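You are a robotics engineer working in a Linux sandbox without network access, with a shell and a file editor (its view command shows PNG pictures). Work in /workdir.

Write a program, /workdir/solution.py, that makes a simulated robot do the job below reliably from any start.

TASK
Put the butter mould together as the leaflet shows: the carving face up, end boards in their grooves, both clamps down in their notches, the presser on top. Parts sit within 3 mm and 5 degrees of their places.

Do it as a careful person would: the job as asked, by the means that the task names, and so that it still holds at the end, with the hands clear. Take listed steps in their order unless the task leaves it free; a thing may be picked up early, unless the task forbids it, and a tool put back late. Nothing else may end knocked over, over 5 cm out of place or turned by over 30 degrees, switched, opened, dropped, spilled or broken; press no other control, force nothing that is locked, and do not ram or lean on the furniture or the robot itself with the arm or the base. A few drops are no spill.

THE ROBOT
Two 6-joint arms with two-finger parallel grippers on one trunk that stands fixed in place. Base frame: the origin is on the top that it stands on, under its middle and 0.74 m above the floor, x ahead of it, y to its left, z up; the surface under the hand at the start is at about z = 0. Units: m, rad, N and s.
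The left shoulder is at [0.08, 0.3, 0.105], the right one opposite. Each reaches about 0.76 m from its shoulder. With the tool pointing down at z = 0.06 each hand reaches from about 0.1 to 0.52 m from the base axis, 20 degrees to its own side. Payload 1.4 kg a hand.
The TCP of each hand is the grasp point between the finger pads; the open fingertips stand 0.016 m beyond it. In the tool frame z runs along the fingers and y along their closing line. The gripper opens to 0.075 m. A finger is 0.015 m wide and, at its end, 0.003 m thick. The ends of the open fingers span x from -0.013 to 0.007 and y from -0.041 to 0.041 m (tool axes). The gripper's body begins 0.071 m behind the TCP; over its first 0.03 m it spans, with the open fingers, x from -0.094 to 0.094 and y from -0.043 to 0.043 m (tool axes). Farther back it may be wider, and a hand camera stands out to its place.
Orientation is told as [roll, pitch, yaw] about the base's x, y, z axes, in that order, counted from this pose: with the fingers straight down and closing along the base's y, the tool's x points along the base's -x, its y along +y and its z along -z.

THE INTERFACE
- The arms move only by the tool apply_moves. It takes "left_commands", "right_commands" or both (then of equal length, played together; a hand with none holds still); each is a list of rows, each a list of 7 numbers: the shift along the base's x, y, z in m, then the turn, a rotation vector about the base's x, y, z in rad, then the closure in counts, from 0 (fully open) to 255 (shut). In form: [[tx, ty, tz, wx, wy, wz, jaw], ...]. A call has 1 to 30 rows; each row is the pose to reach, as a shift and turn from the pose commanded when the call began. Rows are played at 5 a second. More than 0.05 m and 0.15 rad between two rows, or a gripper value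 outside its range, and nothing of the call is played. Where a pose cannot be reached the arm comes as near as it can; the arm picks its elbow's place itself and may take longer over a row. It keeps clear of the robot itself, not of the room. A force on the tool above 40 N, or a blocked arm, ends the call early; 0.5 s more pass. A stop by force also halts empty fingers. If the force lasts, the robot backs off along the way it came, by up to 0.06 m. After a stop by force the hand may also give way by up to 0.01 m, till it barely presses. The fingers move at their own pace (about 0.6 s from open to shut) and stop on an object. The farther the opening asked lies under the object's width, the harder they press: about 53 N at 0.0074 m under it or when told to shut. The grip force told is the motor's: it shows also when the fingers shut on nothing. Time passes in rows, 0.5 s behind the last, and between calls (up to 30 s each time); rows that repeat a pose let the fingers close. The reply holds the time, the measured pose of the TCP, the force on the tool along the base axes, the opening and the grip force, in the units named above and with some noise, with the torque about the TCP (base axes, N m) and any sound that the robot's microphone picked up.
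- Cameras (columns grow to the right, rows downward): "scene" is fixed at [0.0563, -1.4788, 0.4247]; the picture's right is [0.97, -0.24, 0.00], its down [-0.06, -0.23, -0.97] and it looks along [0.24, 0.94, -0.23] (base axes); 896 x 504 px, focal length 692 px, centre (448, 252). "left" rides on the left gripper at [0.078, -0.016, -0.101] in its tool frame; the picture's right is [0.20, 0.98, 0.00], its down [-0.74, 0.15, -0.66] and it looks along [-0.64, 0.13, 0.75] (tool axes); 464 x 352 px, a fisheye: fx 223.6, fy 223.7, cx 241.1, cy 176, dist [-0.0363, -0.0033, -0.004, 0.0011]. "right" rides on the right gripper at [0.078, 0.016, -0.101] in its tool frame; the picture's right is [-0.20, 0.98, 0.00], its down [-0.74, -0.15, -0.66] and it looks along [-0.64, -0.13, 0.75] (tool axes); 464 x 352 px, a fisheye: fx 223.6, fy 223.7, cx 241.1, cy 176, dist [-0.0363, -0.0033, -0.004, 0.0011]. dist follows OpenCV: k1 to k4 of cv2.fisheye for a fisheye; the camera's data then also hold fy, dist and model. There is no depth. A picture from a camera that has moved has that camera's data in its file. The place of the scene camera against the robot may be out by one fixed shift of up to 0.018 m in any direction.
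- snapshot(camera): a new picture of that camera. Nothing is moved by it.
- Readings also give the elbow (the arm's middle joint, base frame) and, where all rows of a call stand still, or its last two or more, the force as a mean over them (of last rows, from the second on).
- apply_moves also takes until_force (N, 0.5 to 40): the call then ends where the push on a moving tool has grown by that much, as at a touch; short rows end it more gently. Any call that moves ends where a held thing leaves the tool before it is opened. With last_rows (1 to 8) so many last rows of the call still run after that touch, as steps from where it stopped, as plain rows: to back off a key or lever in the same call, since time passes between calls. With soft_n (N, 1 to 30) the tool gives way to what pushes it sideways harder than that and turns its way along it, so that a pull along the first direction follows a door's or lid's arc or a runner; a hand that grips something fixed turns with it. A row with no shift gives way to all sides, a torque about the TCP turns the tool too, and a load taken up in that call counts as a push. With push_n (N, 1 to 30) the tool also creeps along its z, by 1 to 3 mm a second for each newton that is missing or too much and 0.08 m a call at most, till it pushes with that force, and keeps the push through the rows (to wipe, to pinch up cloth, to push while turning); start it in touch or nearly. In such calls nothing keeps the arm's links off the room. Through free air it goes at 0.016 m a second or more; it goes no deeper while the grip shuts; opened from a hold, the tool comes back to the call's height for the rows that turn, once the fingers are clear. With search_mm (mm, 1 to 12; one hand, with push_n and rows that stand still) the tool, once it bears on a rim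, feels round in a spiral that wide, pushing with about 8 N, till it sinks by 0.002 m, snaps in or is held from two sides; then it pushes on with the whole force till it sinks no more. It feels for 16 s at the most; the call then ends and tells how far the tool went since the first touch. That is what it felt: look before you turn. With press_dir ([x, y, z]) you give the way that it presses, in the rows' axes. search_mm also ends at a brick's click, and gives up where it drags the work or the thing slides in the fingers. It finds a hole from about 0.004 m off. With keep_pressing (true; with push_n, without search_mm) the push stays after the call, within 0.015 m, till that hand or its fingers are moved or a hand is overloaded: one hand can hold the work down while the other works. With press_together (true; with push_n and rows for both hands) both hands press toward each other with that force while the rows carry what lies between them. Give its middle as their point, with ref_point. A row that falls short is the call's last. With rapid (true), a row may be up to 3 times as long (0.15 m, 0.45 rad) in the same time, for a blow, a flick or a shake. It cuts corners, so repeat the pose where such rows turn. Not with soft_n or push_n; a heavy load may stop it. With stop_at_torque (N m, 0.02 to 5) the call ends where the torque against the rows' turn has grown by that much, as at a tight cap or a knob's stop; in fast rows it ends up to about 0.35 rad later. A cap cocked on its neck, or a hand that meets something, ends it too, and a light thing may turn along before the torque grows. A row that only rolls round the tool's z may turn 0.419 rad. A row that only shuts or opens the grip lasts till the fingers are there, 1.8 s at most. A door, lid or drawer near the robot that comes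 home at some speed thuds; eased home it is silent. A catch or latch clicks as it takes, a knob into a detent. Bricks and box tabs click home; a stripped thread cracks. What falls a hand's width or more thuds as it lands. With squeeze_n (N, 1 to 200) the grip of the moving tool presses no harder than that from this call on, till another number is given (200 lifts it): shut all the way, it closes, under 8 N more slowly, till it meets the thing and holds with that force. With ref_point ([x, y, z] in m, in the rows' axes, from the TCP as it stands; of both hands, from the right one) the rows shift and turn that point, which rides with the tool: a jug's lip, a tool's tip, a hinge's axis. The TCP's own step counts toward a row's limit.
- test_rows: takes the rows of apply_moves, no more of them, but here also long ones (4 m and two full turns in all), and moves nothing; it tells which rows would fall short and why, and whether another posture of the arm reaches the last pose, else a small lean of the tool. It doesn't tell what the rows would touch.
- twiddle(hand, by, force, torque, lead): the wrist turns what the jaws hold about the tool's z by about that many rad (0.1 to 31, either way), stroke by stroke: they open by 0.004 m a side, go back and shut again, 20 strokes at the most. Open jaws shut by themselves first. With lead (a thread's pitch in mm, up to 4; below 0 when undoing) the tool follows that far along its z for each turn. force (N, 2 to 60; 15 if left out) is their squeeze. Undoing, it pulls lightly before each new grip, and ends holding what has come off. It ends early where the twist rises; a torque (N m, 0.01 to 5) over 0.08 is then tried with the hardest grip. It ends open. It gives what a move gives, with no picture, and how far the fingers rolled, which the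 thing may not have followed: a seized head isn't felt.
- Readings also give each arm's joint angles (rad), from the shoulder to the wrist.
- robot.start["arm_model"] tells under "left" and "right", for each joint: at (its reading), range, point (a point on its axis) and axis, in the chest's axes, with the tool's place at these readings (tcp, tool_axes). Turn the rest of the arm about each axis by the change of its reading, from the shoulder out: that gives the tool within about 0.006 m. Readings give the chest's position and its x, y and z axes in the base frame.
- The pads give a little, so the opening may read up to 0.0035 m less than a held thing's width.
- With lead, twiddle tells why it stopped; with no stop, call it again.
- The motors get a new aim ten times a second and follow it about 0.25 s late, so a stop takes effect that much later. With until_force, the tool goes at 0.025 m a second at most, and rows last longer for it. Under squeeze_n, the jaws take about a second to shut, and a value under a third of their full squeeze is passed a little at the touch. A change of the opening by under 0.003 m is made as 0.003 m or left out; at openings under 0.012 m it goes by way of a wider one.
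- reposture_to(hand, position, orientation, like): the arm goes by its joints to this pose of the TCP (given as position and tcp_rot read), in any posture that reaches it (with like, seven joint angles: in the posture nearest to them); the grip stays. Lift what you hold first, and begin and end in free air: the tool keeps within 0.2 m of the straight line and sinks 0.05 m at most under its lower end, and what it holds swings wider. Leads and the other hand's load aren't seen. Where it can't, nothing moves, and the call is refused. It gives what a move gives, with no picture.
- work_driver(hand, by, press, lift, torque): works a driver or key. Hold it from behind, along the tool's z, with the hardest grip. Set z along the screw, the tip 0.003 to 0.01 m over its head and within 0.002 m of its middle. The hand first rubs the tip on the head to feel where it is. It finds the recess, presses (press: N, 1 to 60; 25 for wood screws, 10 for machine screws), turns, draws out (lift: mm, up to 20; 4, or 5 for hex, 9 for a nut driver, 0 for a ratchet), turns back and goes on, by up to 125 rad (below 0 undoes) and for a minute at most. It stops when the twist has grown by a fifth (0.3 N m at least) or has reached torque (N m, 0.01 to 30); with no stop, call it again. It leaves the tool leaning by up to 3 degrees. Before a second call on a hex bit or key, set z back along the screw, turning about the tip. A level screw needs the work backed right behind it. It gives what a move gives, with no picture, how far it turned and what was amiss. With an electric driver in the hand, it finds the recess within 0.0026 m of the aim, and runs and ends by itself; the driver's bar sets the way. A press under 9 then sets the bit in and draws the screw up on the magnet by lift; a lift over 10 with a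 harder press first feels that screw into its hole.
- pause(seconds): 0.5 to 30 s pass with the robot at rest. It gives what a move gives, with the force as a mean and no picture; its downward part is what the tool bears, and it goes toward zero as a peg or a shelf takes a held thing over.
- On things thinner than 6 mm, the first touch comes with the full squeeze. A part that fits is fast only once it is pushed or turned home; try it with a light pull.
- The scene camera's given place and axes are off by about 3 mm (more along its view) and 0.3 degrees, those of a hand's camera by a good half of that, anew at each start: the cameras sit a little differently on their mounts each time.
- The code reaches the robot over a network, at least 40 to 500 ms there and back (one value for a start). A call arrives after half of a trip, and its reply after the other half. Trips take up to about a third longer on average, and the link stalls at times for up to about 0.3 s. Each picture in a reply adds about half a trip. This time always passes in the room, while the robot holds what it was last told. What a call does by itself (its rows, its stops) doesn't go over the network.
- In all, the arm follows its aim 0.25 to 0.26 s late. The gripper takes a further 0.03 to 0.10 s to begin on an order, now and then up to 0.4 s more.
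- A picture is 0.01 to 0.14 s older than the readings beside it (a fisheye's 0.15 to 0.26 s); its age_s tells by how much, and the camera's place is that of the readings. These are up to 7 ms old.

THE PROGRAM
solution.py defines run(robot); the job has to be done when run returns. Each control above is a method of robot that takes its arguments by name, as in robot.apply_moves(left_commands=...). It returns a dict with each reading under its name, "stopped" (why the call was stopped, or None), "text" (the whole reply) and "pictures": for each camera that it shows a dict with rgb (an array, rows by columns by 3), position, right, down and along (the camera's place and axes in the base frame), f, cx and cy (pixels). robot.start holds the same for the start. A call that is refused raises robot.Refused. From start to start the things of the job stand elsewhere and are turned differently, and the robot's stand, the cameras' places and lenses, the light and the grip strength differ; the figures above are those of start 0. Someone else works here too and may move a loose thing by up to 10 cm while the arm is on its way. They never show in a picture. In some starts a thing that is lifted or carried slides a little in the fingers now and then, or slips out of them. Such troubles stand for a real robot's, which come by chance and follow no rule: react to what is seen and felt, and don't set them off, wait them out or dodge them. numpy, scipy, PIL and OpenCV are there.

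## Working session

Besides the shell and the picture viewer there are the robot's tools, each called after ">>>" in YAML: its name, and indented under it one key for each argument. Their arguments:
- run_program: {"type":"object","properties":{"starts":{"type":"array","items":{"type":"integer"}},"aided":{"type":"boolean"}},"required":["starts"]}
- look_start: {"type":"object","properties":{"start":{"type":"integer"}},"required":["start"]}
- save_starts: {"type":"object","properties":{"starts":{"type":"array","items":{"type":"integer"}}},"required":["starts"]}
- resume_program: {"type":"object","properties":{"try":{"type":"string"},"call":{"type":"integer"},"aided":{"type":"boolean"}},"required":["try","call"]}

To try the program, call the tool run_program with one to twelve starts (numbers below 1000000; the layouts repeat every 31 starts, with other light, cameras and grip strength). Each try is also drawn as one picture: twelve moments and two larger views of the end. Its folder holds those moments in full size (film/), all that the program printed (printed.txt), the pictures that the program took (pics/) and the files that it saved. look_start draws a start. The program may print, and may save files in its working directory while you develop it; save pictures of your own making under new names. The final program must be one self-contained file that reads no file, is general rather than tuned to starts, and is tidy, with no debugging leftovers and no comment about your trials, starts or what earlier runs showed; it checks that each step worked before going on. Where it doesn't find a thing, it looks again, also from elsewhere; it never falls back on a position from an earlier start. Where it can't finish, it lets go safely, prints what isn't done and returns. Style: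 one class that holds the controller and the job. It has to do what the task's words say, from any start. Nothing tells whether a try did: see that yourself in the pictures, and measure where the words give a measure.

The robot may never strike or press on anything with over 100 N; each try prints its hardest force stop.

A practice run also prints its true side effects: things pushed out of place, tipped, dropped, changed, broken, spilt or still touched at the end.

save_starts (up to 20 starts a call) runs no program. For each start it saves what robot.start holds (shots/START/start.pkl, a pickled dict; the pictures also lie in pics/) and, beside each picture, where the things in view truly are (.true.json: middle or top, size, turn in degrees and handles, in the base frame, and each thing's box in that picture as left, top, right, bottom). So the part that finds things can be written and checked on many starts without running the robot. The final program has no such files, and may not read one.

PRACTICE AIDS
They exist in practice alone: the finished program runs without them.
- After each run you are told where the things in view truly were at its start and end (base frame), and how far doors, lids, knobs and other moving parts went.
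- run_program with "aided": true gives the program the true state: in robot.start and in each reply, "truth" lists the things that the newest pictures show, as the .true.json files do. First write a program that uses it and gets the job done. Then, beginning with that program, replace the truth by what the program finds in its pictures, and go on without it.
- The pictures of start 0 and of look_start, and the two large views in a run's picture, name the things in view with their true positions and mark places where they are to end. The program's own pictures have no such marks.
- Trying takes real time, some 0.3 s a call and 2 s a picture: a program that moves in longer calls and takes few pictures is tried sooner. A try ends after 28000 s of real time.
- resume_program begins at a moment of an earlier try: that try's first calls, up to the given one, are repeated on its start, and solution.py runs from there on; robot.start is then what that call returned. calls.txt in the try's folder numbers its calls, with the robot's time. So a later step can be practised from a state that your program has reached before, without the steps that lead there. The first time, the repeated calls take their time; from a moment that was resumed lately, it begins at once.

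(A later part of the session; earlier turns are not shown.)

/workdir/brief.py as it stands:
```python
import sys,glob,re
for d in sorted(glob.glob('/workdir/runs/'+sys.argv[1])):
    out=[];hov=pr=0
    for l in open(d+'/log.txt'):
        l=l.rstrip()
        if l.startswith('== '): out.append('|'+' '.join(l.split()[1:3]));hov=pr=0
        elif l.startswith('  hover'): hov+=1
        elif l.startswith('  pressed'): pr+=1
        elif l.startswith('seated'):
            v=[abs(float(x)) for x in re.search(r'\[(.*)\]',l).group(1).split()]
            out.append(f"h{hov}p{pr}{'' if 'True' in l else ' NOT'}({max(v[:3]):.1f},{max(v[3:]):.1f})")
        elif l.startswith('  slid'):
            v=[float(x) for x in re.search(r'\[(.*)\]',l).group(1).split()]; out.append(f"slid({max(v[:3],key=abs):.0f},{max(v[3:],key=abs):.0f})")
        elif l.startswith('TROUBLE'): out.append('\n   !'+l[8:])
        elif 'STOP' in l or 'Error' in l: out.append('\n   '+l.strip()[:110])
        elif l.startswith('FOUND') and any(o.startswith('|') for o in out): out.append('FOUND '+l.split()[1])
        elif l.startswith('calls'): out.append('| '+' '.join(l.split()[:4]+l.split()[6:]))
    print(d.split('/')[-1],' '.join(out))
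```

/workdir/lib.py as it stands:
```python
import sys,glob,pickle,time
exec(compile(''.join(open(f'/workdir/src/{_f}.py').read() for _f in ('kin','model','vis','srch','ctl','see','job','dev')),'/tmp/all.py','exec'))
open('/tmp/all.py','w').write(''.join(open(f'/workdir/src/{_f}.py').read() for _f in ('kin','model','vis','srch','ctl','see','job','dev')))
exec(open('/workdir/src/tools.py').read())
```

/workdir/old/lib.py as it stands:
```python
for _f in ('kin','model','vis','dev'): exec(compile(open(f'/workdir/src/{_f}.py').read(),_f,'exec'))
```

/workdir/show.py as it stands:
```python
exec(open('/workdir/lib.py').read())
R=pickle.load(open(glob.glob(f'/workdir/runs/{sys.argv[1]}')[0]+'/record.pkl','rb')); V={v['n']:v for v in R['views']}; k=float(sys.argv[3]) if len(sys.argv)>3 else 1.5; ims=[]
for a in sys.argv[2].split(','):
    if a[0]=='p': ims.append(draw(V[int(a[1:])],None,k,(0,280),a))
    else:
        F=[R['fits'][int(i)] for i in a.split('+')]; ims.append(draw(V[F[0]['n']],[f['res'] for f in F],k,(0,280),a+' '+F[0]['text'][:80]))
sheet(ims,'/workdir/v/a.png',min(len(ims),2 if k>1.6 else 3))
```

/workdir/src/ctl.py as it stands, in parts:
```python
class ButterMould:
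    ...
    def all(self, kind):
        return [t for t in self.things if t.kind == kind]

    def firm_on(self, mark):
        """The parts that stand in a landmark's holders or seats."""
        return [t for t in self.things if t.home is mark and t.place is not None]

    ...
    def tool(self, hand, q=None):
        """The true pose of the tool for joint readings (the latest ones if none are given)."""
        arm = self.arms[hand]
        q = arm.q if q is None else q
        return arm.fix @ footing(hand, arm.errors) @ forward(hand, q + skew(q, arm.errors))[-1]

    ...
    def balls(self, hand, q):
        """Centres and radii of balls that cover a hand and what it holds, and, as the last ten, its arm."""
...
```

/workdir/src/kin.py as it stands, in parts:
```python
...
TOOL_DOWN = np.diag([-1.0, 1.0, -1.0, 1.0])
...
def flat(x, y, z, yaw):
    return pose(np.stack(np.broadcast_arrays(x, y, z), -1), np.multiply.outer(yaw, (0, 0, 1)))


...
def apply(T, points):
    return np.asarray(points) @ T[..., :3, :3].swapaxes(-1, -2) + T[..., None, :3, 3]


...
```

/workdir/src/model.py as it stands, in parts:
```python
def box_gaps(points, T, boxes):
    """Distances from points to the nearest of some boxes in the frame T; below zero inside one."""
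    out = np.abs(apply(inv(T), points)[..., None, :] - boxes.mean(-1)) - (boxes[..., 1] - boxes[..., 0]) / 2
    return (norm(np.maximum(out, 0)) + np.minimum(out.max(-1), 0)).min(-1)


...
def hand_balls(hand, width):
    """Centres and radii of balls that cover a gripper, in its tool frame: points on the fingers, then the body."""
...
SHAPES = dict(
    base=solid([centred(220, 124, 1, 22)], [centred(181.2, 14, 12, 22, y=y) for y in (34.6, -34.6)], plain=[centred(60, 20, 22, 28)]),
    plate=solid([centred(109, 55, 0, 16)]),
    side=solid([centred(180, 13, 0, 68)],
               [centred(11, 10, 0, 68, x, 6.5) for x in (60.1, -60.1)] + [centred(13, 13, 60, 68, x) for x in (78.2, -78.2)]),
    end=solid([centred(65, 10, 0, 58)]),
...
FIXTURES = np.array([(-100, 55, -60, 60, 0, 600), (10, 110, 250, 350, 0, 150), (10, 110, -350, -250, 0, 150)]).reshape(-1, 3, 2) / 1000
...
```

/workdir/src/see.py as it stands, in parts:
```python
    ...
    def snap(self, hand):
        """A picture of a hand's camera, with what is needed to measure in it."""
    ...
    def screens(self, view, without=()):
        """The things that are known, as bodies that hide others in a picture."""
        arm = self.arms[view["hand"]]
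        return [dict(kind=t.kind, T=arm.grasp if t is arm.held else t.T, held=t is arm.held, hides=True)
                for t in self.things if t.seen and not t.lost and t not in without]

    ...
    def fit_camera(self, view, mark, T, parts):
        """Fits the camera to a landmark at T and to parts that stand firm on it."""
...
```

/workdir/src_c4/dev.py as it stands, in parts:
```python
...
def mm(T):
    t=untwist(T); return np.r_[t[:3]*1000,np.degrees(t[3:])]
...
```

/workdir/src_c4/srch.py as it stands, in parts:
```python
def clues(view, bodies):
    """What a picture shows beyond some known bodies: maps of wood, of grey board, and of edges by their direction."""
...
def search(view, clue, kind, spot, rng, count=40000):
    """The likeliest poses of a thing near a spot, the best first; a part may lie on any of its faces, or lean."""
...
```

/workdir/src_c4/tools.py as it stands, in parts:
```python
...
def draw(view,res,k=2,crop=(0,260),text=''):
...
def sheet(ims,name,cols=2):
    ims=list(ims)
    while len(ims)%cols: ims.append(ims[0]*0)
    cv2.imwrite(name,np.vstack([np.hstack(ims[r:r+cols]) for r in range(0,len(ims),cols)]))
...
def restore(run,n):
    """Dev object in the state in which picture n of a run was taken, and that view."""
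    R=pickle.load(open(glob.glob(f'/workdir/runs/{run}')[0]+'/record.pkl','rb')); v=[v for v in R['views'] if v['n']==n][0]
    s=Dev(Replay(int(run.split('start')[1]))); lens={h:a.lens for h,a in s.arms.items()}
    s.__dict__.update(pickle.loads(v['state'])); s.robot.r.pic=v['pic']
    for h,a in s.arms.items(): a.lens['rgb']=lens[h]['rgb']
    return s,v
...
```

```bash
cd /workdir; python3 brief.py '014_*'; grep -v "^  fit\|^  hover\|^  sunk\|^  pressed\|^  at grip\|^  gripped" runs/014_start66/log.txt | cut -c1-130 | head -70
```

```text
014_start62 |base left |plate right h1p1(0.3,0.2) |side left h1p1(0.2,0.2) |side left h1p1(0.3,0.4) |end left h1p1(0.4,0.3) |end left h1p1(1.1,0.3) |clamp right h2p1(0.1,0.1) |clamp right h2p1(0.3,0.5) |presser right h1p1(0.6,0.5) | calls 231 pics 65 cpu 44
014_start63 |base right |plate right slid(1,-2) h1p1(0.9,0.2) |side left slid(-6,1) h1p1(0.5,0.2) |side left slid(-7,1) h1p1(0.4,0.2) |end left h1p1(0.4,0.5) |end left slid(-6,0) slid(-5,-0) h2p1(0.6,0.2) |clamp right h2p1(0.2,0.1) |clamp right slid(-4,-3) h2p1(1.3,1.1) |presser right slid(-2,-2) h1p1(0.9,0.1) | calls 227 pics 66 cpu 45
014_start64 |base left |plate right h1p1(0.4,0.1) |side left h1p1(0.2,0.1) |side left h1p1(0.4,0.2) |end left h1p1(0.3,0.4) |end left h1p1(0.6,0.4) |clamp right slid(2,-1) h2p1(0.2,0.4) |clamp right h2p1(0.4,0.5) |presser right h1p1(1.3,0.2) | calls 231 pics 65 cpu 46
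014_start65 |base left |plate right h1p1(0.9,1.0) |side left h1p1(0.4,0.3) |side left h1p1(0.3,0.1) |end left h1p1(0.3,0.4) |end left h1p1(0.3,0.2) |clamp right h2p1(0.3,0.3) |clamp right h2p1(0.5,0.1) |presser right slid(-1,0) h1p1(0.7,0.1) | calls 248 pics 67 cpu 48
014_start66 |base left |plate right h1p1(0.4,0.4) |side left h1p1(0.7,0.5) |side left slid(3,1) h6p4(1.1,2.8) |end left h1p1(0.5,0.3) |end left h1p1(0.6,0.2) |clamp right h2p1(0.7,0.3) |clamp left h2p1(0.4,0.4) |presser left 
   !no hand can get at the presser @ 281 FOUND presser |presser right h1p1(1.0,0.5) FOUND side |side left 
   !the side is not where it was @ 332 FOUND side |plate right 
   !the plate is not where it was @ 342 FOUND side FOUND plate FOUND side FOUND plate | calls 395 pics 118 cpu 191
014_start67 |base left |plate right h1p1(0.3,0.1) |side left h1p1(0.2,0.2) |side left h1p1(0.1,0.2) |end left h1p1(0.5,0.2) |end left h2p1(0.4,0.4) |clamp right h3p1(0.7,0.1) |clamp right h2p1(0.5,0.4) |presser right h1p1(1.0,0.2) | calls 243 pics 67 cpu 46
014_start68 |base left |plate right h1p1(0.3,0.1) |side left h1p1(0.3,0.3) |side left slid(-2,-1) h2p1(0.5,0.3) |end left h1p1(0.3,0.3) |end left h1p1(0.9,0.7) |clamp right slid(5,2) 
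   !the clamp does not go home @ 185 slid(-4,-2) h4p5(0.5,0.2) |clamp right h2p1(0.4,0.1) |presser right slid(-2,2) h1p1(1.2,0.4) | calls 264 pics 74 cpu 49
014_start70 |base left |plate right slid(1,-0) h1p1(0.2,0.2) |side left h3p1(0.4,0.4) |side left slid(0,-1) h1p1(0.6,0.1) |end left 
   !the end does not go home @ 134 h2p8(0.6,0.5) |end left h1p1(0.5,0.1) |clamp right h2p1(0.6,0.1) |clamp right slid(-4,-1) h3p1(0.0,0.3) |presser right h1p1(0.6,0.4) | calls 268 pics 78 cpu 51
014_start71 |base left |plate right h1p1(0.3,0.2) |side left h1p1(0.6,0.4) |side left h1p1(0.3,0.2) |end left h2p1(0.3,0.5) |end left 
   !the end does not go home @ 171 h2p8(1.1,0.3) |clamp right h2p1(0.4,0.2) |clamp left slid(-3,-2) h4p1(0.3,0.4) |presser right slid(-6,3) slid(-7,0) h2p1(1.6,0.3) | calls 297 pics 81 cpu 61
014_start72 |base left |plate right h1p1(1.1,1.1) |side left h1p1(0.7,0.5) |side left slid(-1,-0) h1p1(0.2,0.1) |end left h1p1(0.4,0.1) |end left h1p1(0.4,0.2) |clamp right h2p1(0.3,0.2) |clamp left h2p1(0.4,0.2) |presser right slid(-3,1) h1p1(0.9,0.3) | calls 252 pics 69 cpu 59
no rack [0. 0. 0. 0. 0. 0.] @ 8
no tray [0. 0. 0. 0. 0. 0.] @ 8
  base? [0.98] [107.08] score 77 @ 8
  base? [0.98] [107.08] score 77 @ 8
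FOUND base [ 327.11  274.62    0.     -0.     -0.   -179.98] @ 8
no rack [0. 0. 0. 0. 0. 0.] @ 12
no tray [0. 0. 0. 0. 0. 0.] @ 12
no rack [0. 0. 0. 0. 0. 0.] @ 14
no tray [0. 0. 0. 0. 0. 0.] @ 14
  rack? [0.96 0.98 0.9  1.   0.93] [48.   35.2  48.24 17.87 20.33] score 128 @ 17
  rack? [0.96 0.98 0.9  1.   0.93] [48.   35.2  48.24 17.87 20.33] score 128 @ 17
FOUND rack [401.56 516.79   0.     0.     0.   -87.24] @ 17
no tray [0. 0. 0. 0. 0. 0.] @ 17
no tray [0. 0. 0. 0. 0. 0.] @ 19
no tray [0. 0. 0. 0. 0. 0.] @ 23
no tray [0. 0. 0. 0. 0. 0.] @ 25
no tray [0. 0. 0. 0. 0. 0.] @ 29
no tray [0. 0. 0. 0. 0. 0.] @ 32
no tray [0. 0. 0. 0. 0. 0.] @ 36
no tray [0. 0. 0. 0. 0. 0.] @ 39
no tray [0. 0. 0. 0. 0. 0.] @ 42
no tray [0. 0. 0. 0. 0. 0.] @ 44
no tray [0. 0. 0. 0. 0. 0.] @ 48
  tray? [0.77 1.   0.99] [37.   17.05 14.11] score 44 @ 50
FOUND tray [ 371.19 -129.84    0.      0.      0.    -88.42] @ 50
  presser? match 0.67 cover 18 score 7 colour 0.54 room 9 @ 50
  presser? match 0.64 cover 17 score 5 colour 0.56 room -4 @ 50
  presser? match 0.93 cover 7 score 5 colour 0.33 room 4 @ 50
  presser? match 0.83 cover 8 score 4 colour 0.42 room -4 @ 50
no presser [0. 0. 0. 0. 0. 0.] @ 50
  plate? match 1.00 cover 26 score 23 colour 1.00 room -4 @ 50
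  carving [0.06 0.07] eye [-0.1   0.01  0.32] @ 50
FOUND plate [ 364.77 -243.09    8.49    5.98   -3.03   -1.52] @ 50
  presser? match 0.90 cover 28 score 13 colour 0.05 room -6 @ 53
FOUND presser [378.8  506.34  41.79 -81.01 -85.74  64.23] @ 53
== base left cost 2.32 to [ 0.19  0.08  0.   -0.   -0.   -2.88] @ 53
== plate right cost 0.06 grip [-0.    0.    0.02  0.   -0.09  0.  ] 0.069 @ 65
  carving [0.08 0.09] eye [-0.1   0.02  0.22] @ 68
  carving [0.1  0.12] eye [-0.09  0.02  0.14] @ 70
  carving [0.13 0.12] eye [-0.09  0.01  0.13] @ 89
seated plate True [-0.12  0.39  0.38 -0.39 -0.22 -0.19] @ 89
== side left cost 0.00 grip [0.   0.   0.05 0.   0.   0.  ] 0.036 @ 89
seated side True [-0.08  0.58  0.7   0.54  0.32  0.07] @ 115
== side left cost 0.47 grip [-0.04  0.    0.04  0.   -0.7   0.  ] 0.036 @ 115
   ODD 131 [('left hand out of reach, approached as far as the arm can', "row 2 (row 2: the arm would meet the robot's body; short
   ODD 132 [('left hand out of reach, approached as far as the arm can', "row 1 (row 1: the arm would meet the robot's body; short
   ODD 133 [('left hand out of reach, approached as far as the arm can', "row 1 (row 1: the arm would meet the robot's body; short
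   ODD 135 [('left hand out of reach, approached as far as the arm can', "row 2 (row 2: the arm would meet the robot's body; short
   ODD 136 [('left hand out of reach, approached as far as the arm can', "row 7 (row 7: the arm would meet the robot's body; short
   ODD 143 [('left hand out of reach, approached as far as the arm can', "row 3 (row 3: the arm would meet the robot's body; short
   ODD 146 [('left hand out of reach, approached as far as the arm can', "row 2 (row 2: the arm would meet the robot's body; short
   ODD 148 [('left hand out of reach, approached as far as the arm can', "row 1 (row 1: the arm would meet the robot's body; short
   ODD 149 [('left hand out of reach, approached as far as the arm can', "row 2 (row 2: the arm would meet the robot's body; short
   ODD 150 [('left hand out of reach, approached as far as the arm can', "row 2 (row 2: the arm would meet the robot's body; short
   ODD 152 [('left hand out of reach, approached as far as the arm can', "row 4 (row 4: the arm would meet the robot's body; short
   ODD 153 [('left hand out of reach, approached as far as the arm can', "row 2 (row 2: the arm would meet the robot's body; short
   ODD 154 [('left hand out of reach, approached as far as the arm can', "row 3 (row 3: the arm would meet the robot's body; short
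  slid [-2.14  0.34  2.54 -0.01  0.82 -0.29] @ 155
   ODD 157 [('left hand out of reach, approached as far as the arm can', "row 3 (row 3: the arm would meet the robot's body; short
   ODD 159 [('left hand out of reach, approached as far as the arm can', "row 1 (row 1: the arm would meet the robot's body; short
   ODD 161 [('left hand out of reach, approached as far as the arm can', "row 1 (row 1: the arm would meet the robot's body; short
   ODD 163 [('left hand out of reach, approached as far as the arm can', "row 1 (row 1: the arm would meet the robot's body; short
   ODD 165 [('left hand out of reach, approached as far as the arm can', "row 1 (row 1: the arm would meet the robot's body; short
seated side True [ 1.05 -0.11  0.68 -2.8   0.   -0.02] @ 167
== end left cost 0.05 grip [ 0.01 -0.    0.04  0.55 -0.    3.09] 0.034 @ 167
seated end True [-0.47 -0.07  0.12  0.05 -0.31  0.2 ] @ 193
== end left cost 0.08 grip [ 0.01 -0.    0.04  0.81 -0.    3.03] 0.034 @ 193
seated end True [ 0.55  0.01 -0.12  0.21 -0.11 -0.05] @ 219
== clamp right cost 0.04 grip [ 0.   -0.    0.05  0.41 -0.    3.11] 0.034 @ 219
seated clamp True [-0.66  0.25 -0.04 -0.32  0.15 -0.12] @ 250
```

```bash
cd /workdir && awk '/seated presser/{f=1} f' runs/014_start66/log.txt | grep -v "^  hover\|^  sunk\|^  pressed\|^  at grip\|^  gripped" | cut -c1-230 | head -48; grep -m2 "ODD" runs/014_start66/log.txt; grep -c ODD runs/014_*/log.txt
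```

```text
seated presser True [ 0.48 -0.52  1.   -0.05 -0.5   0.1 ] @ 321
  fit 496 pic 91 call 324 left tray:0.98/45 s 38.5 d [ 4.22  3.62 -2.63  0.31  0.07 -0.18]
  fit 497 pic 91 call 324 left base:0.88/34 side:0.31/10 side:1.00/2 end:0.00/0 end:0.00/0 clamp:0.85/31 clamp:0.88/20 presser:0.91/34 plate:0.00/0 s 61.7 d [ 0.3  -0.86 -1.06 -0.28 -0.11  0.24]
  fit 498 pic 91 call 324 left base:0.81/41 side:1.00/2 end:0.57/2 end:0.40/2 clamp:0.81/34 clamp:0.86/21 presser:0.91/34 plate:0.29/2 s 62.0 d [ 0.38 -0.81 -1.12 -0.28 -0.12  0.24]
  fit 499 pic 91 call 324 left side:0.34/19 s -4.5 d [-0.14 -0.52 -0.15  0.66 -0.33  0.2 ]
  fit 500 pic 91 call 324 left side:0.58/7 s 0.1 d [ 3.75  0.83  1.05  0.45  1.29 -0.47]
  fit 501 pic 91 call 324 left side:0.34/19 s -4.5 d [-0.14 -0.52 -0.15  0.66 -0.33  0.2 ]
  fit 502 pic 91 call 324 left side:0.58/7 s 0.1 d [ 3.75  0.83  1.05  0.45  1.29 -0.47]
  side? match 0.87 cover 18 score 9 colour 0.05 room -1 @ 324
  side? match 0.87 cover 18 score 9 colour 0.05 room -1 @ 324
  side? match 0.86 cover 18 score 9 colour 0.05 room -1 @ 324
  side? match 0.87 cover 18 score 9 colour 0.05 room -1 @ 324
  side? match 0.88 cover 18 score 9 colour 0.05 room -5 @ 324
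  side? match 0.91 cover 18 score 9 colour 0.05 room -5 @ 324
  side? match 0.88 cover 18 score 9 colour 0.05 room -5 @ 324
  side? match 0.87 cover 18 score 9 colour 0.05 room -5 @ 324
  side? match 0.80 cover 23 score 9 colour 0.05 room -8 @ 324
  side? match 0.81 cover 23 score 8 colour 0.05 room -10 @ 324
  side? match 0.85 cover 22 score 7 colour 0.05 room -7 @ 324
  side? match 0.81 cover 20 score 6 colour 0.05 room -9 @ 324
  side? match 0.58 cover 7 score 0 colour 0.03 room -5 @ 324
no side [ 187.15  131.15   12.      0.06   -0.07 -166.62] @ 324
  fit 516 pic 92 call 326 left base:0.99/39 side:0.75/2 end:0.00/0 end:0.00/0 clamp:1.00/28 clamp:0.85/21 presser:1.00/43 plate:0.00/0 s 93.1 d [-0.7   0.19  0.08  0.1   0.12 -0.05]
  side? match 0.70 cover 18 score 6 colour 0.05 room -6 @ 326
  side? match 0.68 cover 18 score 6 colour 0.05 room -4 @ 326
  side? match 0.68 cover 16 score 5 colour 0.05 room -7 @ 326
  side? match 0.67 cover 17 score 5 colour 0.05 room -8 @ 326
  side? match 0.59 cover 18 score 3 colour 0.05 room -15 @ 326
  side? match 0.61 cover 19 score 3 colour 0.05 room -8 @ 326
  side? match 0.59 cover 18 score 3 colour 0.05 room -15 @ 326
  side? match 0.58 cover 21 score 3 colour 0.05 room -8 @ 326
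  side? match 0.71 cover 17 score 2 colour 0.05 room -9 @ 326
  side? match 0.54 cover 18 score 2 colour 0.05 room -8 @ 326
  side? match 0.57 cover 20 score 2 colour 0.05 room -7 @ 326
  side? match 0.69 cover 19 score 1 colour 0.05 room -10 @ 326
  side? match 0.65 cover 17 score 1 colour 0.05 room -7 @ 326
  side? match 0.66 cover 18 score 1 colour 0.05 room -10 @ 326
  side? match 0.77 cover 19 score 1 colour 0.05 room -8 @ 326
  side? match 0.68 cover 17 score 1 colour 0.05 room -10 @ 326
  side? match 0.00 cover 0 score -inf colour 0.05 room -0 @ 326
no side [ 187.15  131.15   12.      0.06   -0.07 -166.62] @ 326
  fit 534 pic 93 call 328 left base:0.98/33 side:0.93/3 end:0.73/1 end:0.00/0 clamp:0.94/19 clamp:0.96/23 presser:1.00/14 plate:0.00/0 s 65.0 d [ 0.41 -0.29  0.15  0.08 -0.04  0.08]
  side? match 0.85 cover 20 score 7 colour 0.05 room -9 @ 328
  side? match 0.76 cover 23 score 6 colour 0.05 room -10 @ 328
  side? match 0.82 cover 21 score 5 colour 0.05 room -10 @ 328
  side? match 0.74 cover 18 score 4 colour 0.05 room -5 @ 328
  side? match 0.72 cover 24 score 4 colour 0.05 room -8 @ 328
  side? match 0.75 cover 16 score 4 colour 0.05 room -10 @ 328
   ODD 131 [('left hand out of reach, approached as far as the arm can', "row 2 (row 2: the arm would meet the robot's body; short by 0.011 m and 0.052 rad)")]
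   ODD 132 [('left hand out of reach, approached as far as the arm can', "row 1 (row 1: the arm would meet the robot's body; short by 0.014 m and 0.052 rad)")]
runs/014_start62/log.txt:0
runs/014_start63/log.txt:0
runs/014_start64/log.txt:0
runs/014_start65/log.txt:0
runs/014_start66/log.txt:18
runs/014_start67/log.txt:0
runs/014_start68/log.txt:0
runs/014_start70/log.txt:0
runs/014_start71/log.txt:0
runs/014_start72/log.txt:0
```

```bash
cd /workdir && python3 show.py 014_start66 p1,p2,p3,p5,p6,p7,p8,p15,p16 1.2
```

```text
(no output)
```

View /workdir/v/a.png

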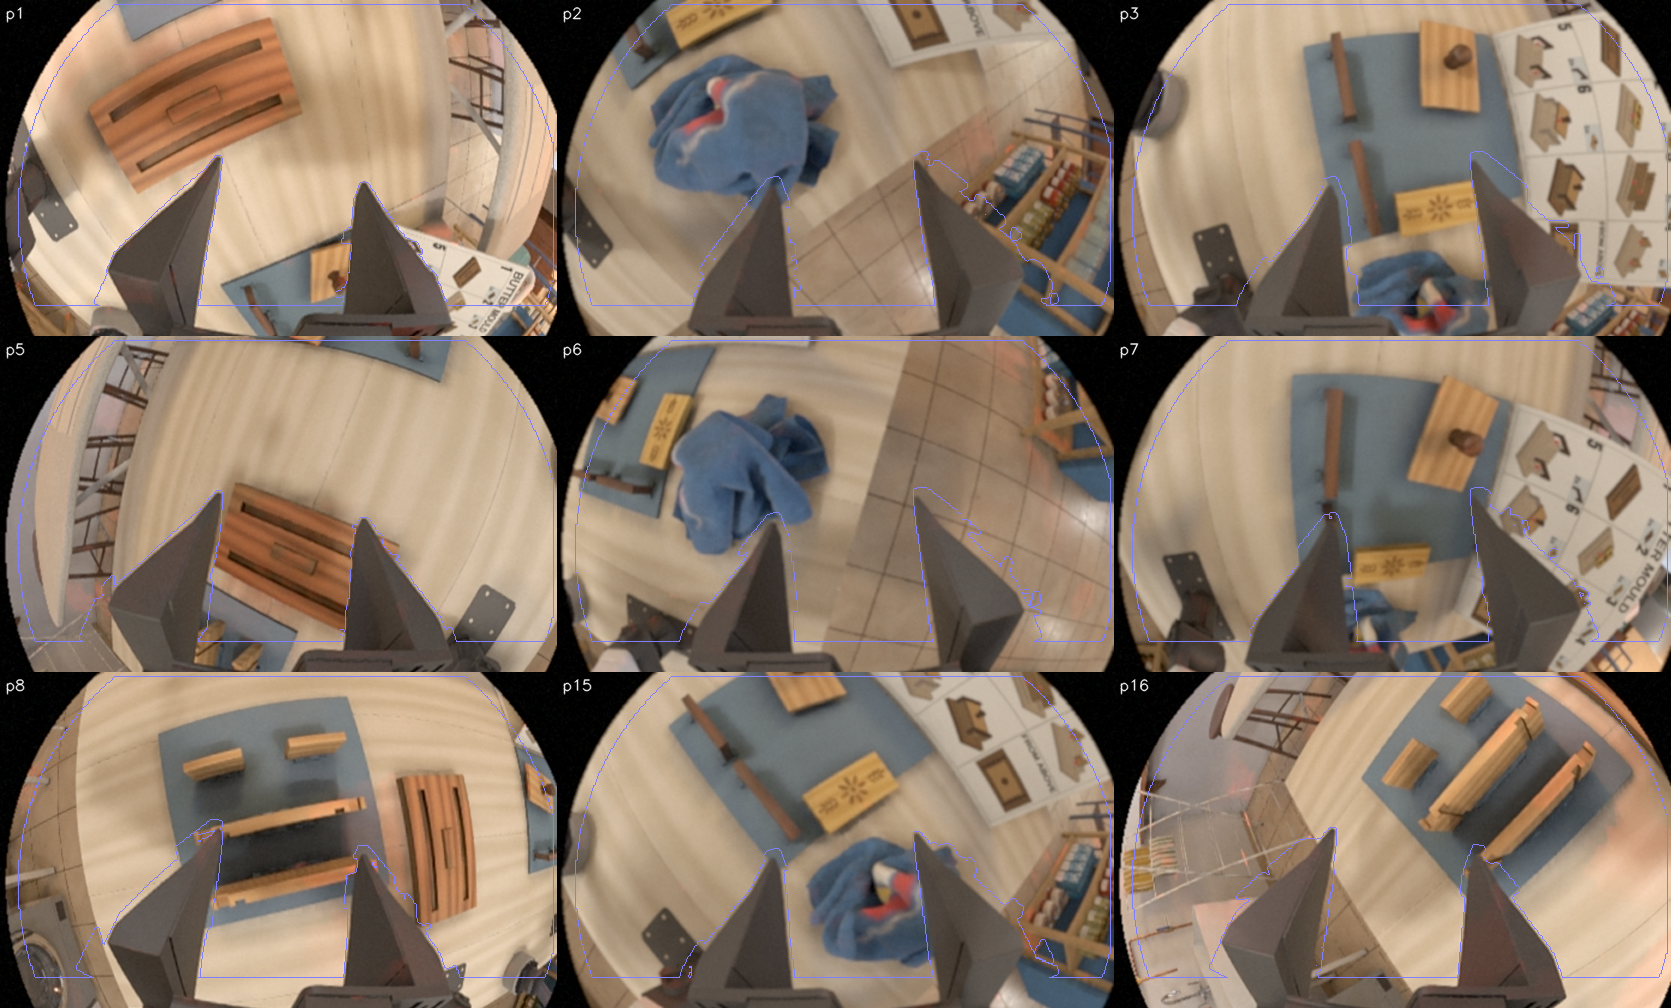

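```bash
cd /workdir && cat > /tmp/t.py <<'E'
exec(open('/workdir/lib.py').read())
ims=[]
for n in (3,7,11):
    s,v=restore('014_start66',n); view=s.snap(v['hand']); mark=s.all('tray')[0]
    clue=clues(view,s.screens(view)); G=search(view,clue,'tray',np.array([.28,-.13]),s.rng); best=None
    for T in G:
        for k in range(4):
            r=s.fit_camera(view,mark,T@flat(0,0,0,k*np.pi/2),s.firm_on(mark))
            if r and (best is None or r['score']>best['score']): best=r; bT=T@flat(0,0,0,k*np.pi/2)
    print(n,len(G),best['match'][:3],best['cover'][:3],best['score'],mm(bT)); ims.append(draw(view,best,1.4,(0,280),str(n)))
R=pickle.load(open('/workdir/runs/014_start66/record.pkl','rb')); V={v['n']:v for v in R['views']}
for i in (497,499,534): f=R['fits'][i]; ims.append(draw(V[f['n']],f['res'],1.4,(0,280),str(i)))
sheet(ims,'/workdir/v/a.png',3)
E
python3 /tmp/t.py
```

```text
3 4 [0.63 0.97 0.98] [40.25 16.28 14.87] 33.33600879925143 [ 413.06 -136.97    0.      0.      0.    -88.21]
7 4 [0.71 1.   0.93] [44.    1.75 20.33] 35.59119128572269 [ 379.68 -127.94    0.      0.      0.    -87.4 ]
11 4 [0.44 0.11 0.86] [ 8.05 13.28 30.5 ] 7.861496317442651 [ 394.5  -217.52    0.      0.      0.    -87.35]
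```

View /workdir/v/a.png

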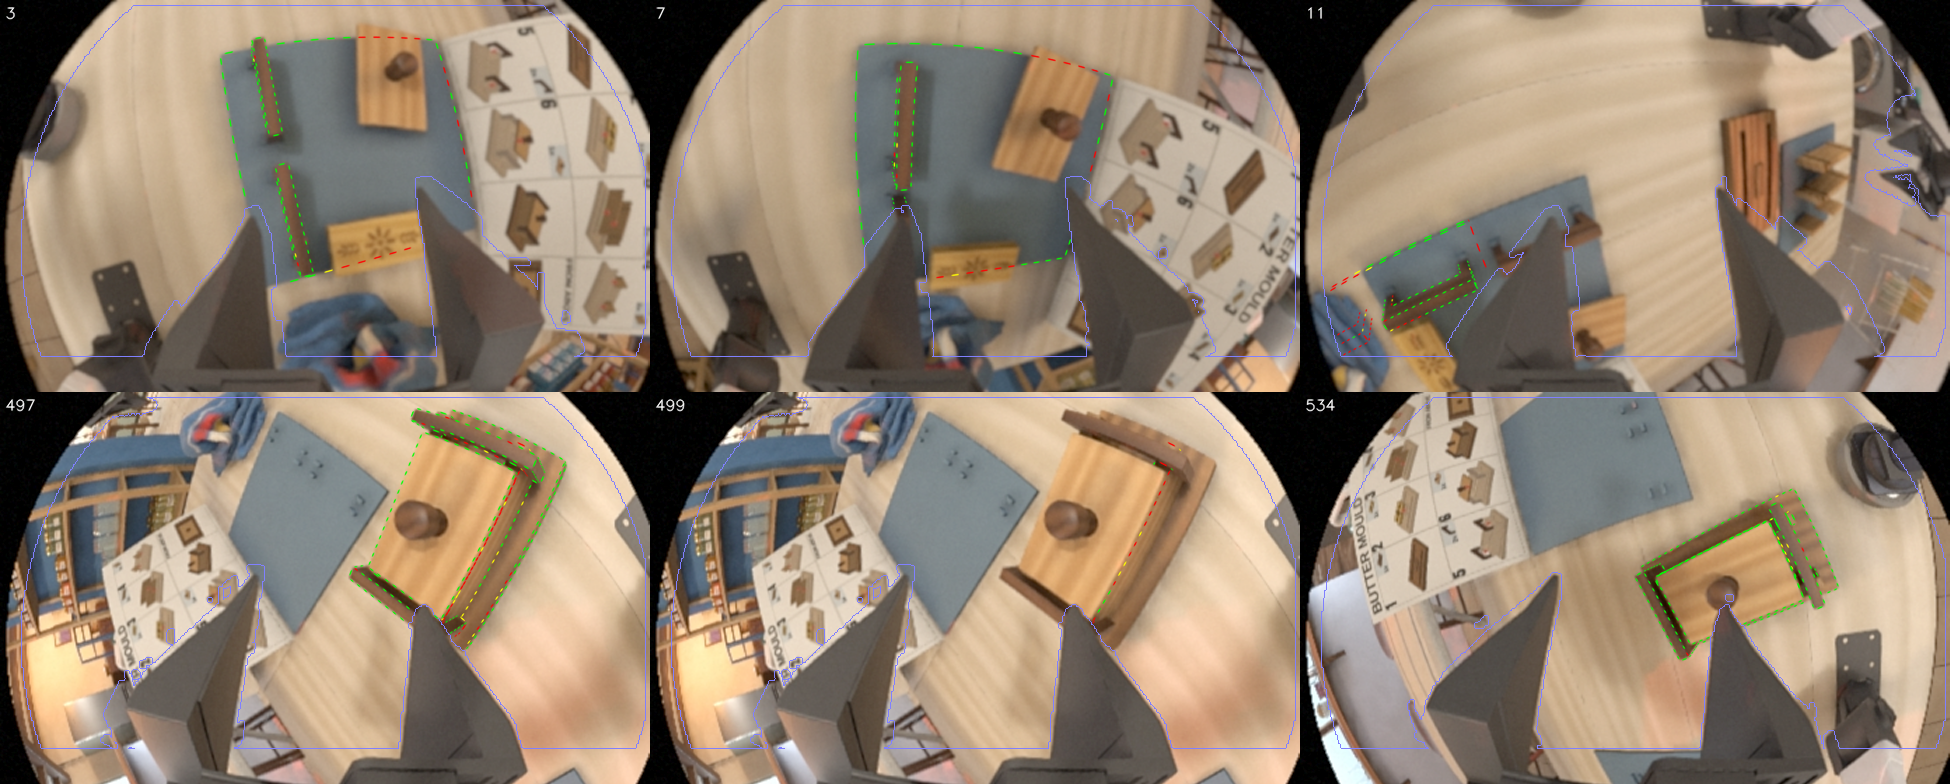

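```bash
cd /workdir && for r in 70 71 68; do echo == $r; grep -v "^  fit" runs/014_start$r/log.txt | grep -B10 -A14 "does not go home" | cut -c1-140| sed 's/bias.*//' ; done; cat > /tmp/t.py <<'E'
exec(open('/workdir/lib.py').read())
R=pickle.load(open('/workdir/runs/014_start66/record.pkl','rb'))
for v in R['views']:
    if 125<v['call']<140:
        s,_=restore('014_start66',v['n']); a=s.arms['left']
        for nm,q in (('q',a.q),('goal',a.goal)):
            c,r=s.balls('left',q); g=box_gaps(c,np.eye(4),FIXTURES[:1])-r; print(v['call'],nm,q,(g.min()*1000).round(),g.argmin(),len(g),(c[g.argmin()]*1000).round(),mm(s.tool('left',q)@TOOL_DOWN))
E
python3 /tmp/t.py
```

```text
== 70
  hover @ 125 [ 0.53 -0.41 61.56  0.02  0.05 -0.21] w 0.0092 F [-0.2, 0.3, 0.0] 
  sunk to 0.050 @ 126 [ 0.06 -0.38 50.33  0.15 -0.04  0.03] w 0.0092 F [0.2, 0.0, 0.2] 
  sunk to -0.004 @ 127 [ 3.87  0.48 22.29  1.28 -1.9  -0.16] w 0.0092 F [-0.5, 2.9, 13.0] 
  pressed @ 128 [ 1.19  0.34 22.95  1.42 -1.96  0.37] w 0.0092 F [-0.5, 2.9, 13.0] 
  sunk to -0.004 @ 129 [ 1.81 -0.09 22.77  1.17 -1.96  0.13] w 0.0092 F [-2.6, 4.3, 11.3] 
  pressed @ 130 [ 1.27  0.43 22.71  1.16 -1.95  0.15] w 0.0092 F [-2.6, 4.3, 11.3] 
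  sunk to -0.006 @ 131 [ 1.54  0.33 22.69  1.34 -1.93  0.17] w 0.0092 F [-0.6, 3.9, 14.0] 
  pressed @ 132 [ 1.47  0.41 22.64  1.24 -1.94  0.21] w 0.0092 F [-0.6, 3.9, 14.0] 
  sunk to -0.008 @ 133 [ 1.98  0.38 22.02  1.45 -1.86  0.2 ] w 0.0092 F [0.7, 3.6, 14.8] 
  pressed @ 134 [ 2.12  0.55 21.9   1.38 -1.83  0.05] w 0.0092 F [0.7, 3.6, 14.8] 
TROUBLE the end does not go home @ 134
  hover @ 143 [-0.76 -1.12 61.42 -0.11  0.23  0.01] w 0.0092 F [-1.6, 0.2, -1.7] 
  sunk to 0.050 @ 144 [ 0.89  0.08 50.07 -0.   -0.02 -0.05] w 0.0092 F [-0.7, 0.8, -1.5] 
  sunk to -0.004 @ 145 [ 4.26  0.45 22.26  1.19 -2.26 -0.27] w 0.0092 F [-0.3, 2.8, 11.0] 
  pressed @ 146 [ 1.6   0.47 23.05  1.23 -2.33  0.08] w 0.0092 F [-0.3, 2.8, 11.0] 
  sunk to -0.004 @ 147 [ 2.34  0.11 22.57  1.23 -1.94  0.01] w 0.0092 F [2.1, 1.6, 12.1] 
  pressed @ 148 [ 2.11  0.28 22.11  1.2  -1.9   0.26] w 0.0092 F [2.1, 1.6, 12.1] 
  sunk to -0.006 @ 149 [ 2.49  0.85 23.    1.38 -2.39  0.04] w 0.0092 F [1.3, 4.8, 13.5] 
  pressed @ 150 [ 1.79  0.42 23.05  1.35 -2.44  0.08] w 0.0092 F [1.3, 4.8, 13.5] 
  sunk to -0.008 @ 151 [ 2.25 -0.02 21.9   1.58 -2.1  -0.05] w 0.0092 F [2.3, 2.1, 15.4] 
  pressed @ 152 [ 2.07  0.44 22.27  1.48 -2.08  0.16] w 0.0092 F [2.3, 2.1, 15.4] 
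seated end True [ 0.56 -0.29  0.28 -0.06 -0.5  -0.23] @ 155
== end left cost 0.05 grip [-0.01  0.    0.04  0.   -0.35  0.  ] 0.034 @ 155
  at grip @ 162 [-0.04  1.09  0.17 -0.4  -0.03  0.13] w 0.034 F [-2.1, 0.0, 1.3] 
  gripped @ 163 [-0.12  0.73  0.23 -0.27 -0.    0.22] w 0.0092 F [0.6, -0.4, 0.3] 
== 71
  hover @ 162 [-0.31 -0.72 63.34 -0.04 -0.07 -0.15] w 0.009 F [1.3, 0.0, 0.3] 
  sunk to 0.050 @ 163 [ 0.15 -0.76 47.41 -0.34 -0.3   0.06] w 0.009 F [-1.1, 1.2, -1.0] 
  sunk to -0.004 @ 164 [-4.12 -0.91  2.15 -0.42  1.02  0.34] w 0.009 F [-0.3, -1.6, 6.5] 
  pressed @ 165 [-5.41 -0.5   1.87 -0.45  0.68 -0.1 ] w 0.009 F [-0.3, -1.6, 6.5] 
  sunk to -0.004 @ 166 [-5.03 -0.58  2.36 -0.38  1.4  -0.04] w 0.009 F [-1.9, 1.4, 4.1] 
  pressed @ 167 [-5.49 -0.57  2.41 -0.33  1.43 -0.06] w 0.009 F [-1.9, 1.4, 4.1] 
  sunk to -0.006 @ 168 [-5.52  0.32  1.9  -0.04  1.35 -0.4 ] w 0.009 F [-0.9, 1.4, 3.9] 
  pressed @ 169 [-5.69 -0.22  1.9  -0.04  1.26 -0.23] w 0.009 F [-0.9, 1.4, 3.9] 
  sunk to -0.008 @ 170 [-5.87 -0.78  1.97 -0.52  1.41  0.16] w 0.009 F [-1.6, 2.9, 6.7] 
  pressed @ 171 [-6.08 -0.49  2.05 -0.59  1.46 -0.05] w 0.009 F [-1.6, 2.9, 6.7] 
TROUBLE the end does not go home @ 171
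  hover @ 180 [ 1.26  0.52 62.7  -0.05  0.09  0.19] w 0.009 F [-0.5, -0.8, 1.0] 
  sunk to 0.050 @ 181 [-1.12 -1.16 49.5   0.04  0.15 -0.05] w 0.009 F [0.3, 0.4, 1.6] 
  sunk to -0.004 @ 182 [-3.4   0.05  2.07 -0.16  1.01 -0.08] w 0.009 F [-1.4, 2.5, 4.6] 
  pressed @ 183 [-6.57 -0.77  1.75 -0.22  0.68  0.39] w 0.009 F [-1.4, 2.5, 4.6] 
  sunk to -0.004 @ 184 [-6.03 -0.37  2.12 -0.28  1.52 -0.16] w 0.009 F [0.2, 1.0, 1.0] 
  pressed @ 185 [-6.84 -0.54  1.99 -0.35  1.59 -0.09] w 0.009 F [0.2, 1.0, 1.0] 
  sunk to -0.006 @ 186 [-7.01 -1.    1.92 -0.38  1.7   0.05] w 0.009 F [-0.8, -2.5, 3.8] 
  pressed @ 187 [-6.97 -0.43  1.96 -0.32  1.68 -0.03] w 0.009 F [-0.8, -2.5, 3.8] 
  sunk to -0.008 @ 188 [-7.12  0.02  1.94 -0.1   1.86 -0.37] w 0.009 F [-0.5, 1.3, 6.8] 
  pressed @ 189 [-7.09 -0.43  1.97 -0.07  1.81 -0.44] w 0.009 F [-0.5, 1.3, 6.8] 
seated end True [ 1.08 -0.02  0.08  0.12 -0.3   0.14] @ 192
== clamp right cost 0.04 grip [ 0.   -0.    0.05  0.41 -0.    3.11] 0.034 @ 192
  at grip @ 201 [-1.78  0.75  0.44  0.18  0.08 -0.17] w 0.0342 F [0.3, 0.2, 0.0] 
  gripped @ 202 [-1.48  0.64  0.36  0.19  0.08 -0.11] w 0.0112 F [0.2, -0.6, -0.3] 
== 68
  sunk to 0.000 @ 177 [ 0.43  0.56 -0.17  0.02 -0.12  0.12] w 0.011 F [-0.3, -0.8, -1.3] 
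  sunk to -0.004 @ 178 [ 0.86 -0.45 -0.4  -0.25 -0.34 -0.01] w 0.011 F [1.8, 2.6, 4.4] 
  slid [-1.32 -0.27  4.73 -0.1   1.72  0.19] @ 179
  pressed @ 179 [-0.84 -0.26  4.03 -0.49  1.36  0.28] w 0.011 F [1.8, 2.6, 4.4] 
  sunk to -0.004 @ 180 [-0.2  -0.6   4.47 -0.87 -0.25  0.2 ] w 0.011 F [-1.1, -0.6, 3.0] 
  pressed @ 181 [-0.78 -0.41  4.52 -0.92 -0.29  0.35] w 0.011 F [-1.1, -0.6, 3.0] 
  sunk to -0.006 @ 182 [-0.48 -0.05  4.51 -0.89 -0.37  0.25] w 0.011 F [-0.8, -0.5, 4.4] 
  pressed @ 183 [-0.63 -0.57  4.45 -0.99 -0.27  0.31] w 0.011 F [-0.8, -0.5, 4.4] 
  sunk to -0.008 @ 184 [-0.37 -0.76  4.35 -0.88 -0.37  0.17] w 0.011 F [0.3, 0.1, 5.2] 
  pressed @ 185 [-0.8  -0.39  4.47 -0.89 -0.24  0.28] w 0.011 F [0.3, 0.1, 5.2] 
TROUBLE the clamp does not go home @ 185
  slid [ 2.32 -0.71 -3.75 -0.2  -1.94  0.14] @ 187
  hover @ 193 [ 0.9   0.68 41.82 -0.03  0.14  0.07] w 0.011 F [0.9, -0.2, 0.0] 
  sunk to 0.030 @ 194 [ 0.7   0.64 28.67  0.13  0.12 -0.01] w 0.011 F [-1.6, -1.6, -1.3] 
  hover @ 198 [ 1.13  0.14 12.09 -0.24 -0.18  0.35] w 0.011 F [-1.4, -0.9, -1.3] 
  sunk to 0.000 @ 199 [ 1.23 -0.48  0.72  0.15 -0.35 -0.04] w 0.011 F [-3.0, -2.9, -2.3] 
  sunk to -0.004 @ 200 [ 2.18 -0.32  0.2   0.08 -0.51  0.07] w 0.011 F [0.9, 1.7, 2.2] 
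  pressed @ 201 [ 1.88 -0.52  0.15  0.08 -0.55  0.33] w 0.011 F [0.9, 1.7, 2.2] 
seated clamp True [ 0.52  0.16 -0.15  0.08 -0.17 -0.23] @ 204
== clamp right cost 0.03 grip [-0.    0.    0.05  0.   -0.17  0.  ] 0.034 @ 204
  at grip @ 211 [-0.01 -0.74  0.24  0.3   0.11  0.3 ] w 0.0338 F [-1.8, 3.6, -2.1] 
  gripped @ 212 [ 0.18 -0.14  0.2   0.16  0.11  0.19] w 0.011 F [-0.7, 1.0, 0.4] 
  hover @ 223 [ 1.13  1.34 41.34 -0.16 -0.16 -0.04] w 0.011 F [0.8, 1.3, 0.3] 
  sunk to 0.030 @ 224 [-0.28 -0.84 29.38 -0.07  0.22  0.26] w 0.011 F [0.1, 0.8, -0.8] 
  hover @ 228 [ 0.06  0.6  11.71 -0.06  0.2   0.19] w 0.011 F [0.5, 2.4, 1.1] 
127 q [-1.4   0.07  1.65  1.44  2.24 -1.61] -24.0 69 207 [ 61. -12. 191.] [175.1   37.24 152.1    5.8  -38.46  15.13]
127 goal [-1.4   0.06  1.65  1.45  2.26 -1.62] -25.0 69 207 [ 60.  -9. 193.] [175.65  40.22 156.39   5.48 -39.72  15.06]
129 q [-1.41  0.07  1.88  1.22  2.24 -1.63] -26.0 69 207 [ 59. -10. 135.] [174.08  39.65  96.41   5.33 -38.72  15.39]
129 goal [-1.41  0.07  1.88  1.22  2.26 -1.63] -24.0 69 207 [ 61. -10. 133.] [176.06  39.9   95.99   5.4  -39.6   15.37]
134 q [-1.41  0.09  1.98  1.11  2.25 -1.63] -27.0 69 207 [ 58.  -4. 104.] [173.25  45.77  66.05   6.25 -38.87  14.88]
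134 goal [-1.42  0.08  1.98  1.11  2.26 -1.64] -26.0 69 207 [ 59.  -5. 106.] [174.26  44.32  69.76   5.36 -39.79  15.18]
138 q [-1.41  0.09  1.99  1.11  2.27 -1.64] -24.0 69 207 [61. -3. 99.] [176.69  47.35  64.61   6.56 -40.31  14.91]
138 goal [-1.42  0.08  1.98  1.12  2.27 -1.64] -27.0 69 207 [ 58.  -5. 106.] [174.1   44.56  69.71   5.56 -39.92  15.17]
```

```bash
cd /workdir && grep -h "^== end" runs/014_start70/log.txt runs/014_start71/log.txt; cat > /tmp/t.py <<'E'
exec(open('/workdir/lib.py').read())
ims=[]
for run,calls in (('014_start70',(128,)),('014_start71',(165,)),('014_start68',(179,))):
  R=pickle.load(open(f'/workdir/runs/{run}/record.pkl','rb'))
  for v in R['views']:
    if v['call'] in calls:
        s,_=restore(run,v['n']); h=v['hand']; a=s.arms[h]
        c,r=hand_balls(h,a.width); P=apply(s.tool(h),c)
        for t in s.things:
            if t is not a.held:
                g=box_gaps(P,t.T,SHAPES[t.kind].boxes)-r
                if g.min()<0.012: print(run,t.kind,(g.min()*1000).round(1),g.argmin(),c[g.argmin()]*1000)
        F=[f for f in R['fits'] if f['n']==v['n']]
        for f in F: print('   ',f['text'][:150])
        ims.append(draw(v,[F[1]['res']],1.4,(0,280),run))
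sheet(ims,'/workdir/v/a.png',3)
E
python3 /tmp/t.py
```

```text
== end left cost 0.10 grip [-0.01  0.    0.04 -0.55  0.    3.09] 0.034 @ 108
== end left cost 0.05 grip [-0.01  0.    0.04  0.   -0.35  0.  ] 0.034 @ 155
== end left cost 0.09 grip [ 0.01 -0.    0.04  0.94 -0.    3.  ] 0.034 @ 114
== end left cost 0.15 grip [ 0.01 -0.    0.04  1.07 -0.    2.95] 0.034 @ 143
014_start70 side 0.5 19 [-28.71   6.74  -8.86]
    end:1.00/10 s 6.2 d [-0.04 -0.02 -0.06 -0.13  0.01 -0.02]
    end:1.00/10 s 6.3 d [-0.01 -0.09 -0.84 -0.1  -0.03 -0.04]
    base:0.99/56 side:0.97/40 side:0.96/51 plate:1.00/19 s 105.1 d [ 0.04  1.4  -0.22  0.12 -0.05 -0.12]
014_start71 side 0.5 36 [  6.    -4.5  -30.29]
014_start71 plate 7.4 8 [ 6.   7.5 16. ]
    none
    none
    base:0.85/80 side:0.92/42 side:1.00/5 end:0.93/3 plate:0.00/0 s 66.7 d [-0.61  0.52  0.45  0.33  0.03  0.08]
014_start68 end 4.8 24 [-2.   8.5 16. ]
    clamp:0.85/25 s 9.0 d [ 0.28 -0.91  0.2   0.12  0.09 -0.06]
    clamp:0.92/26 s 12.3 d [-1.32 -0.27  4.73 -0.1   1.72  0.19]
    base:0.97/68 side:0.93/41 side:0.93/43 end:0.93/14 end:1.00/10 plate:0.94/13 s 116.9 d [-0.12  0.09  0.17  0.04 -0.1   0.02]
```

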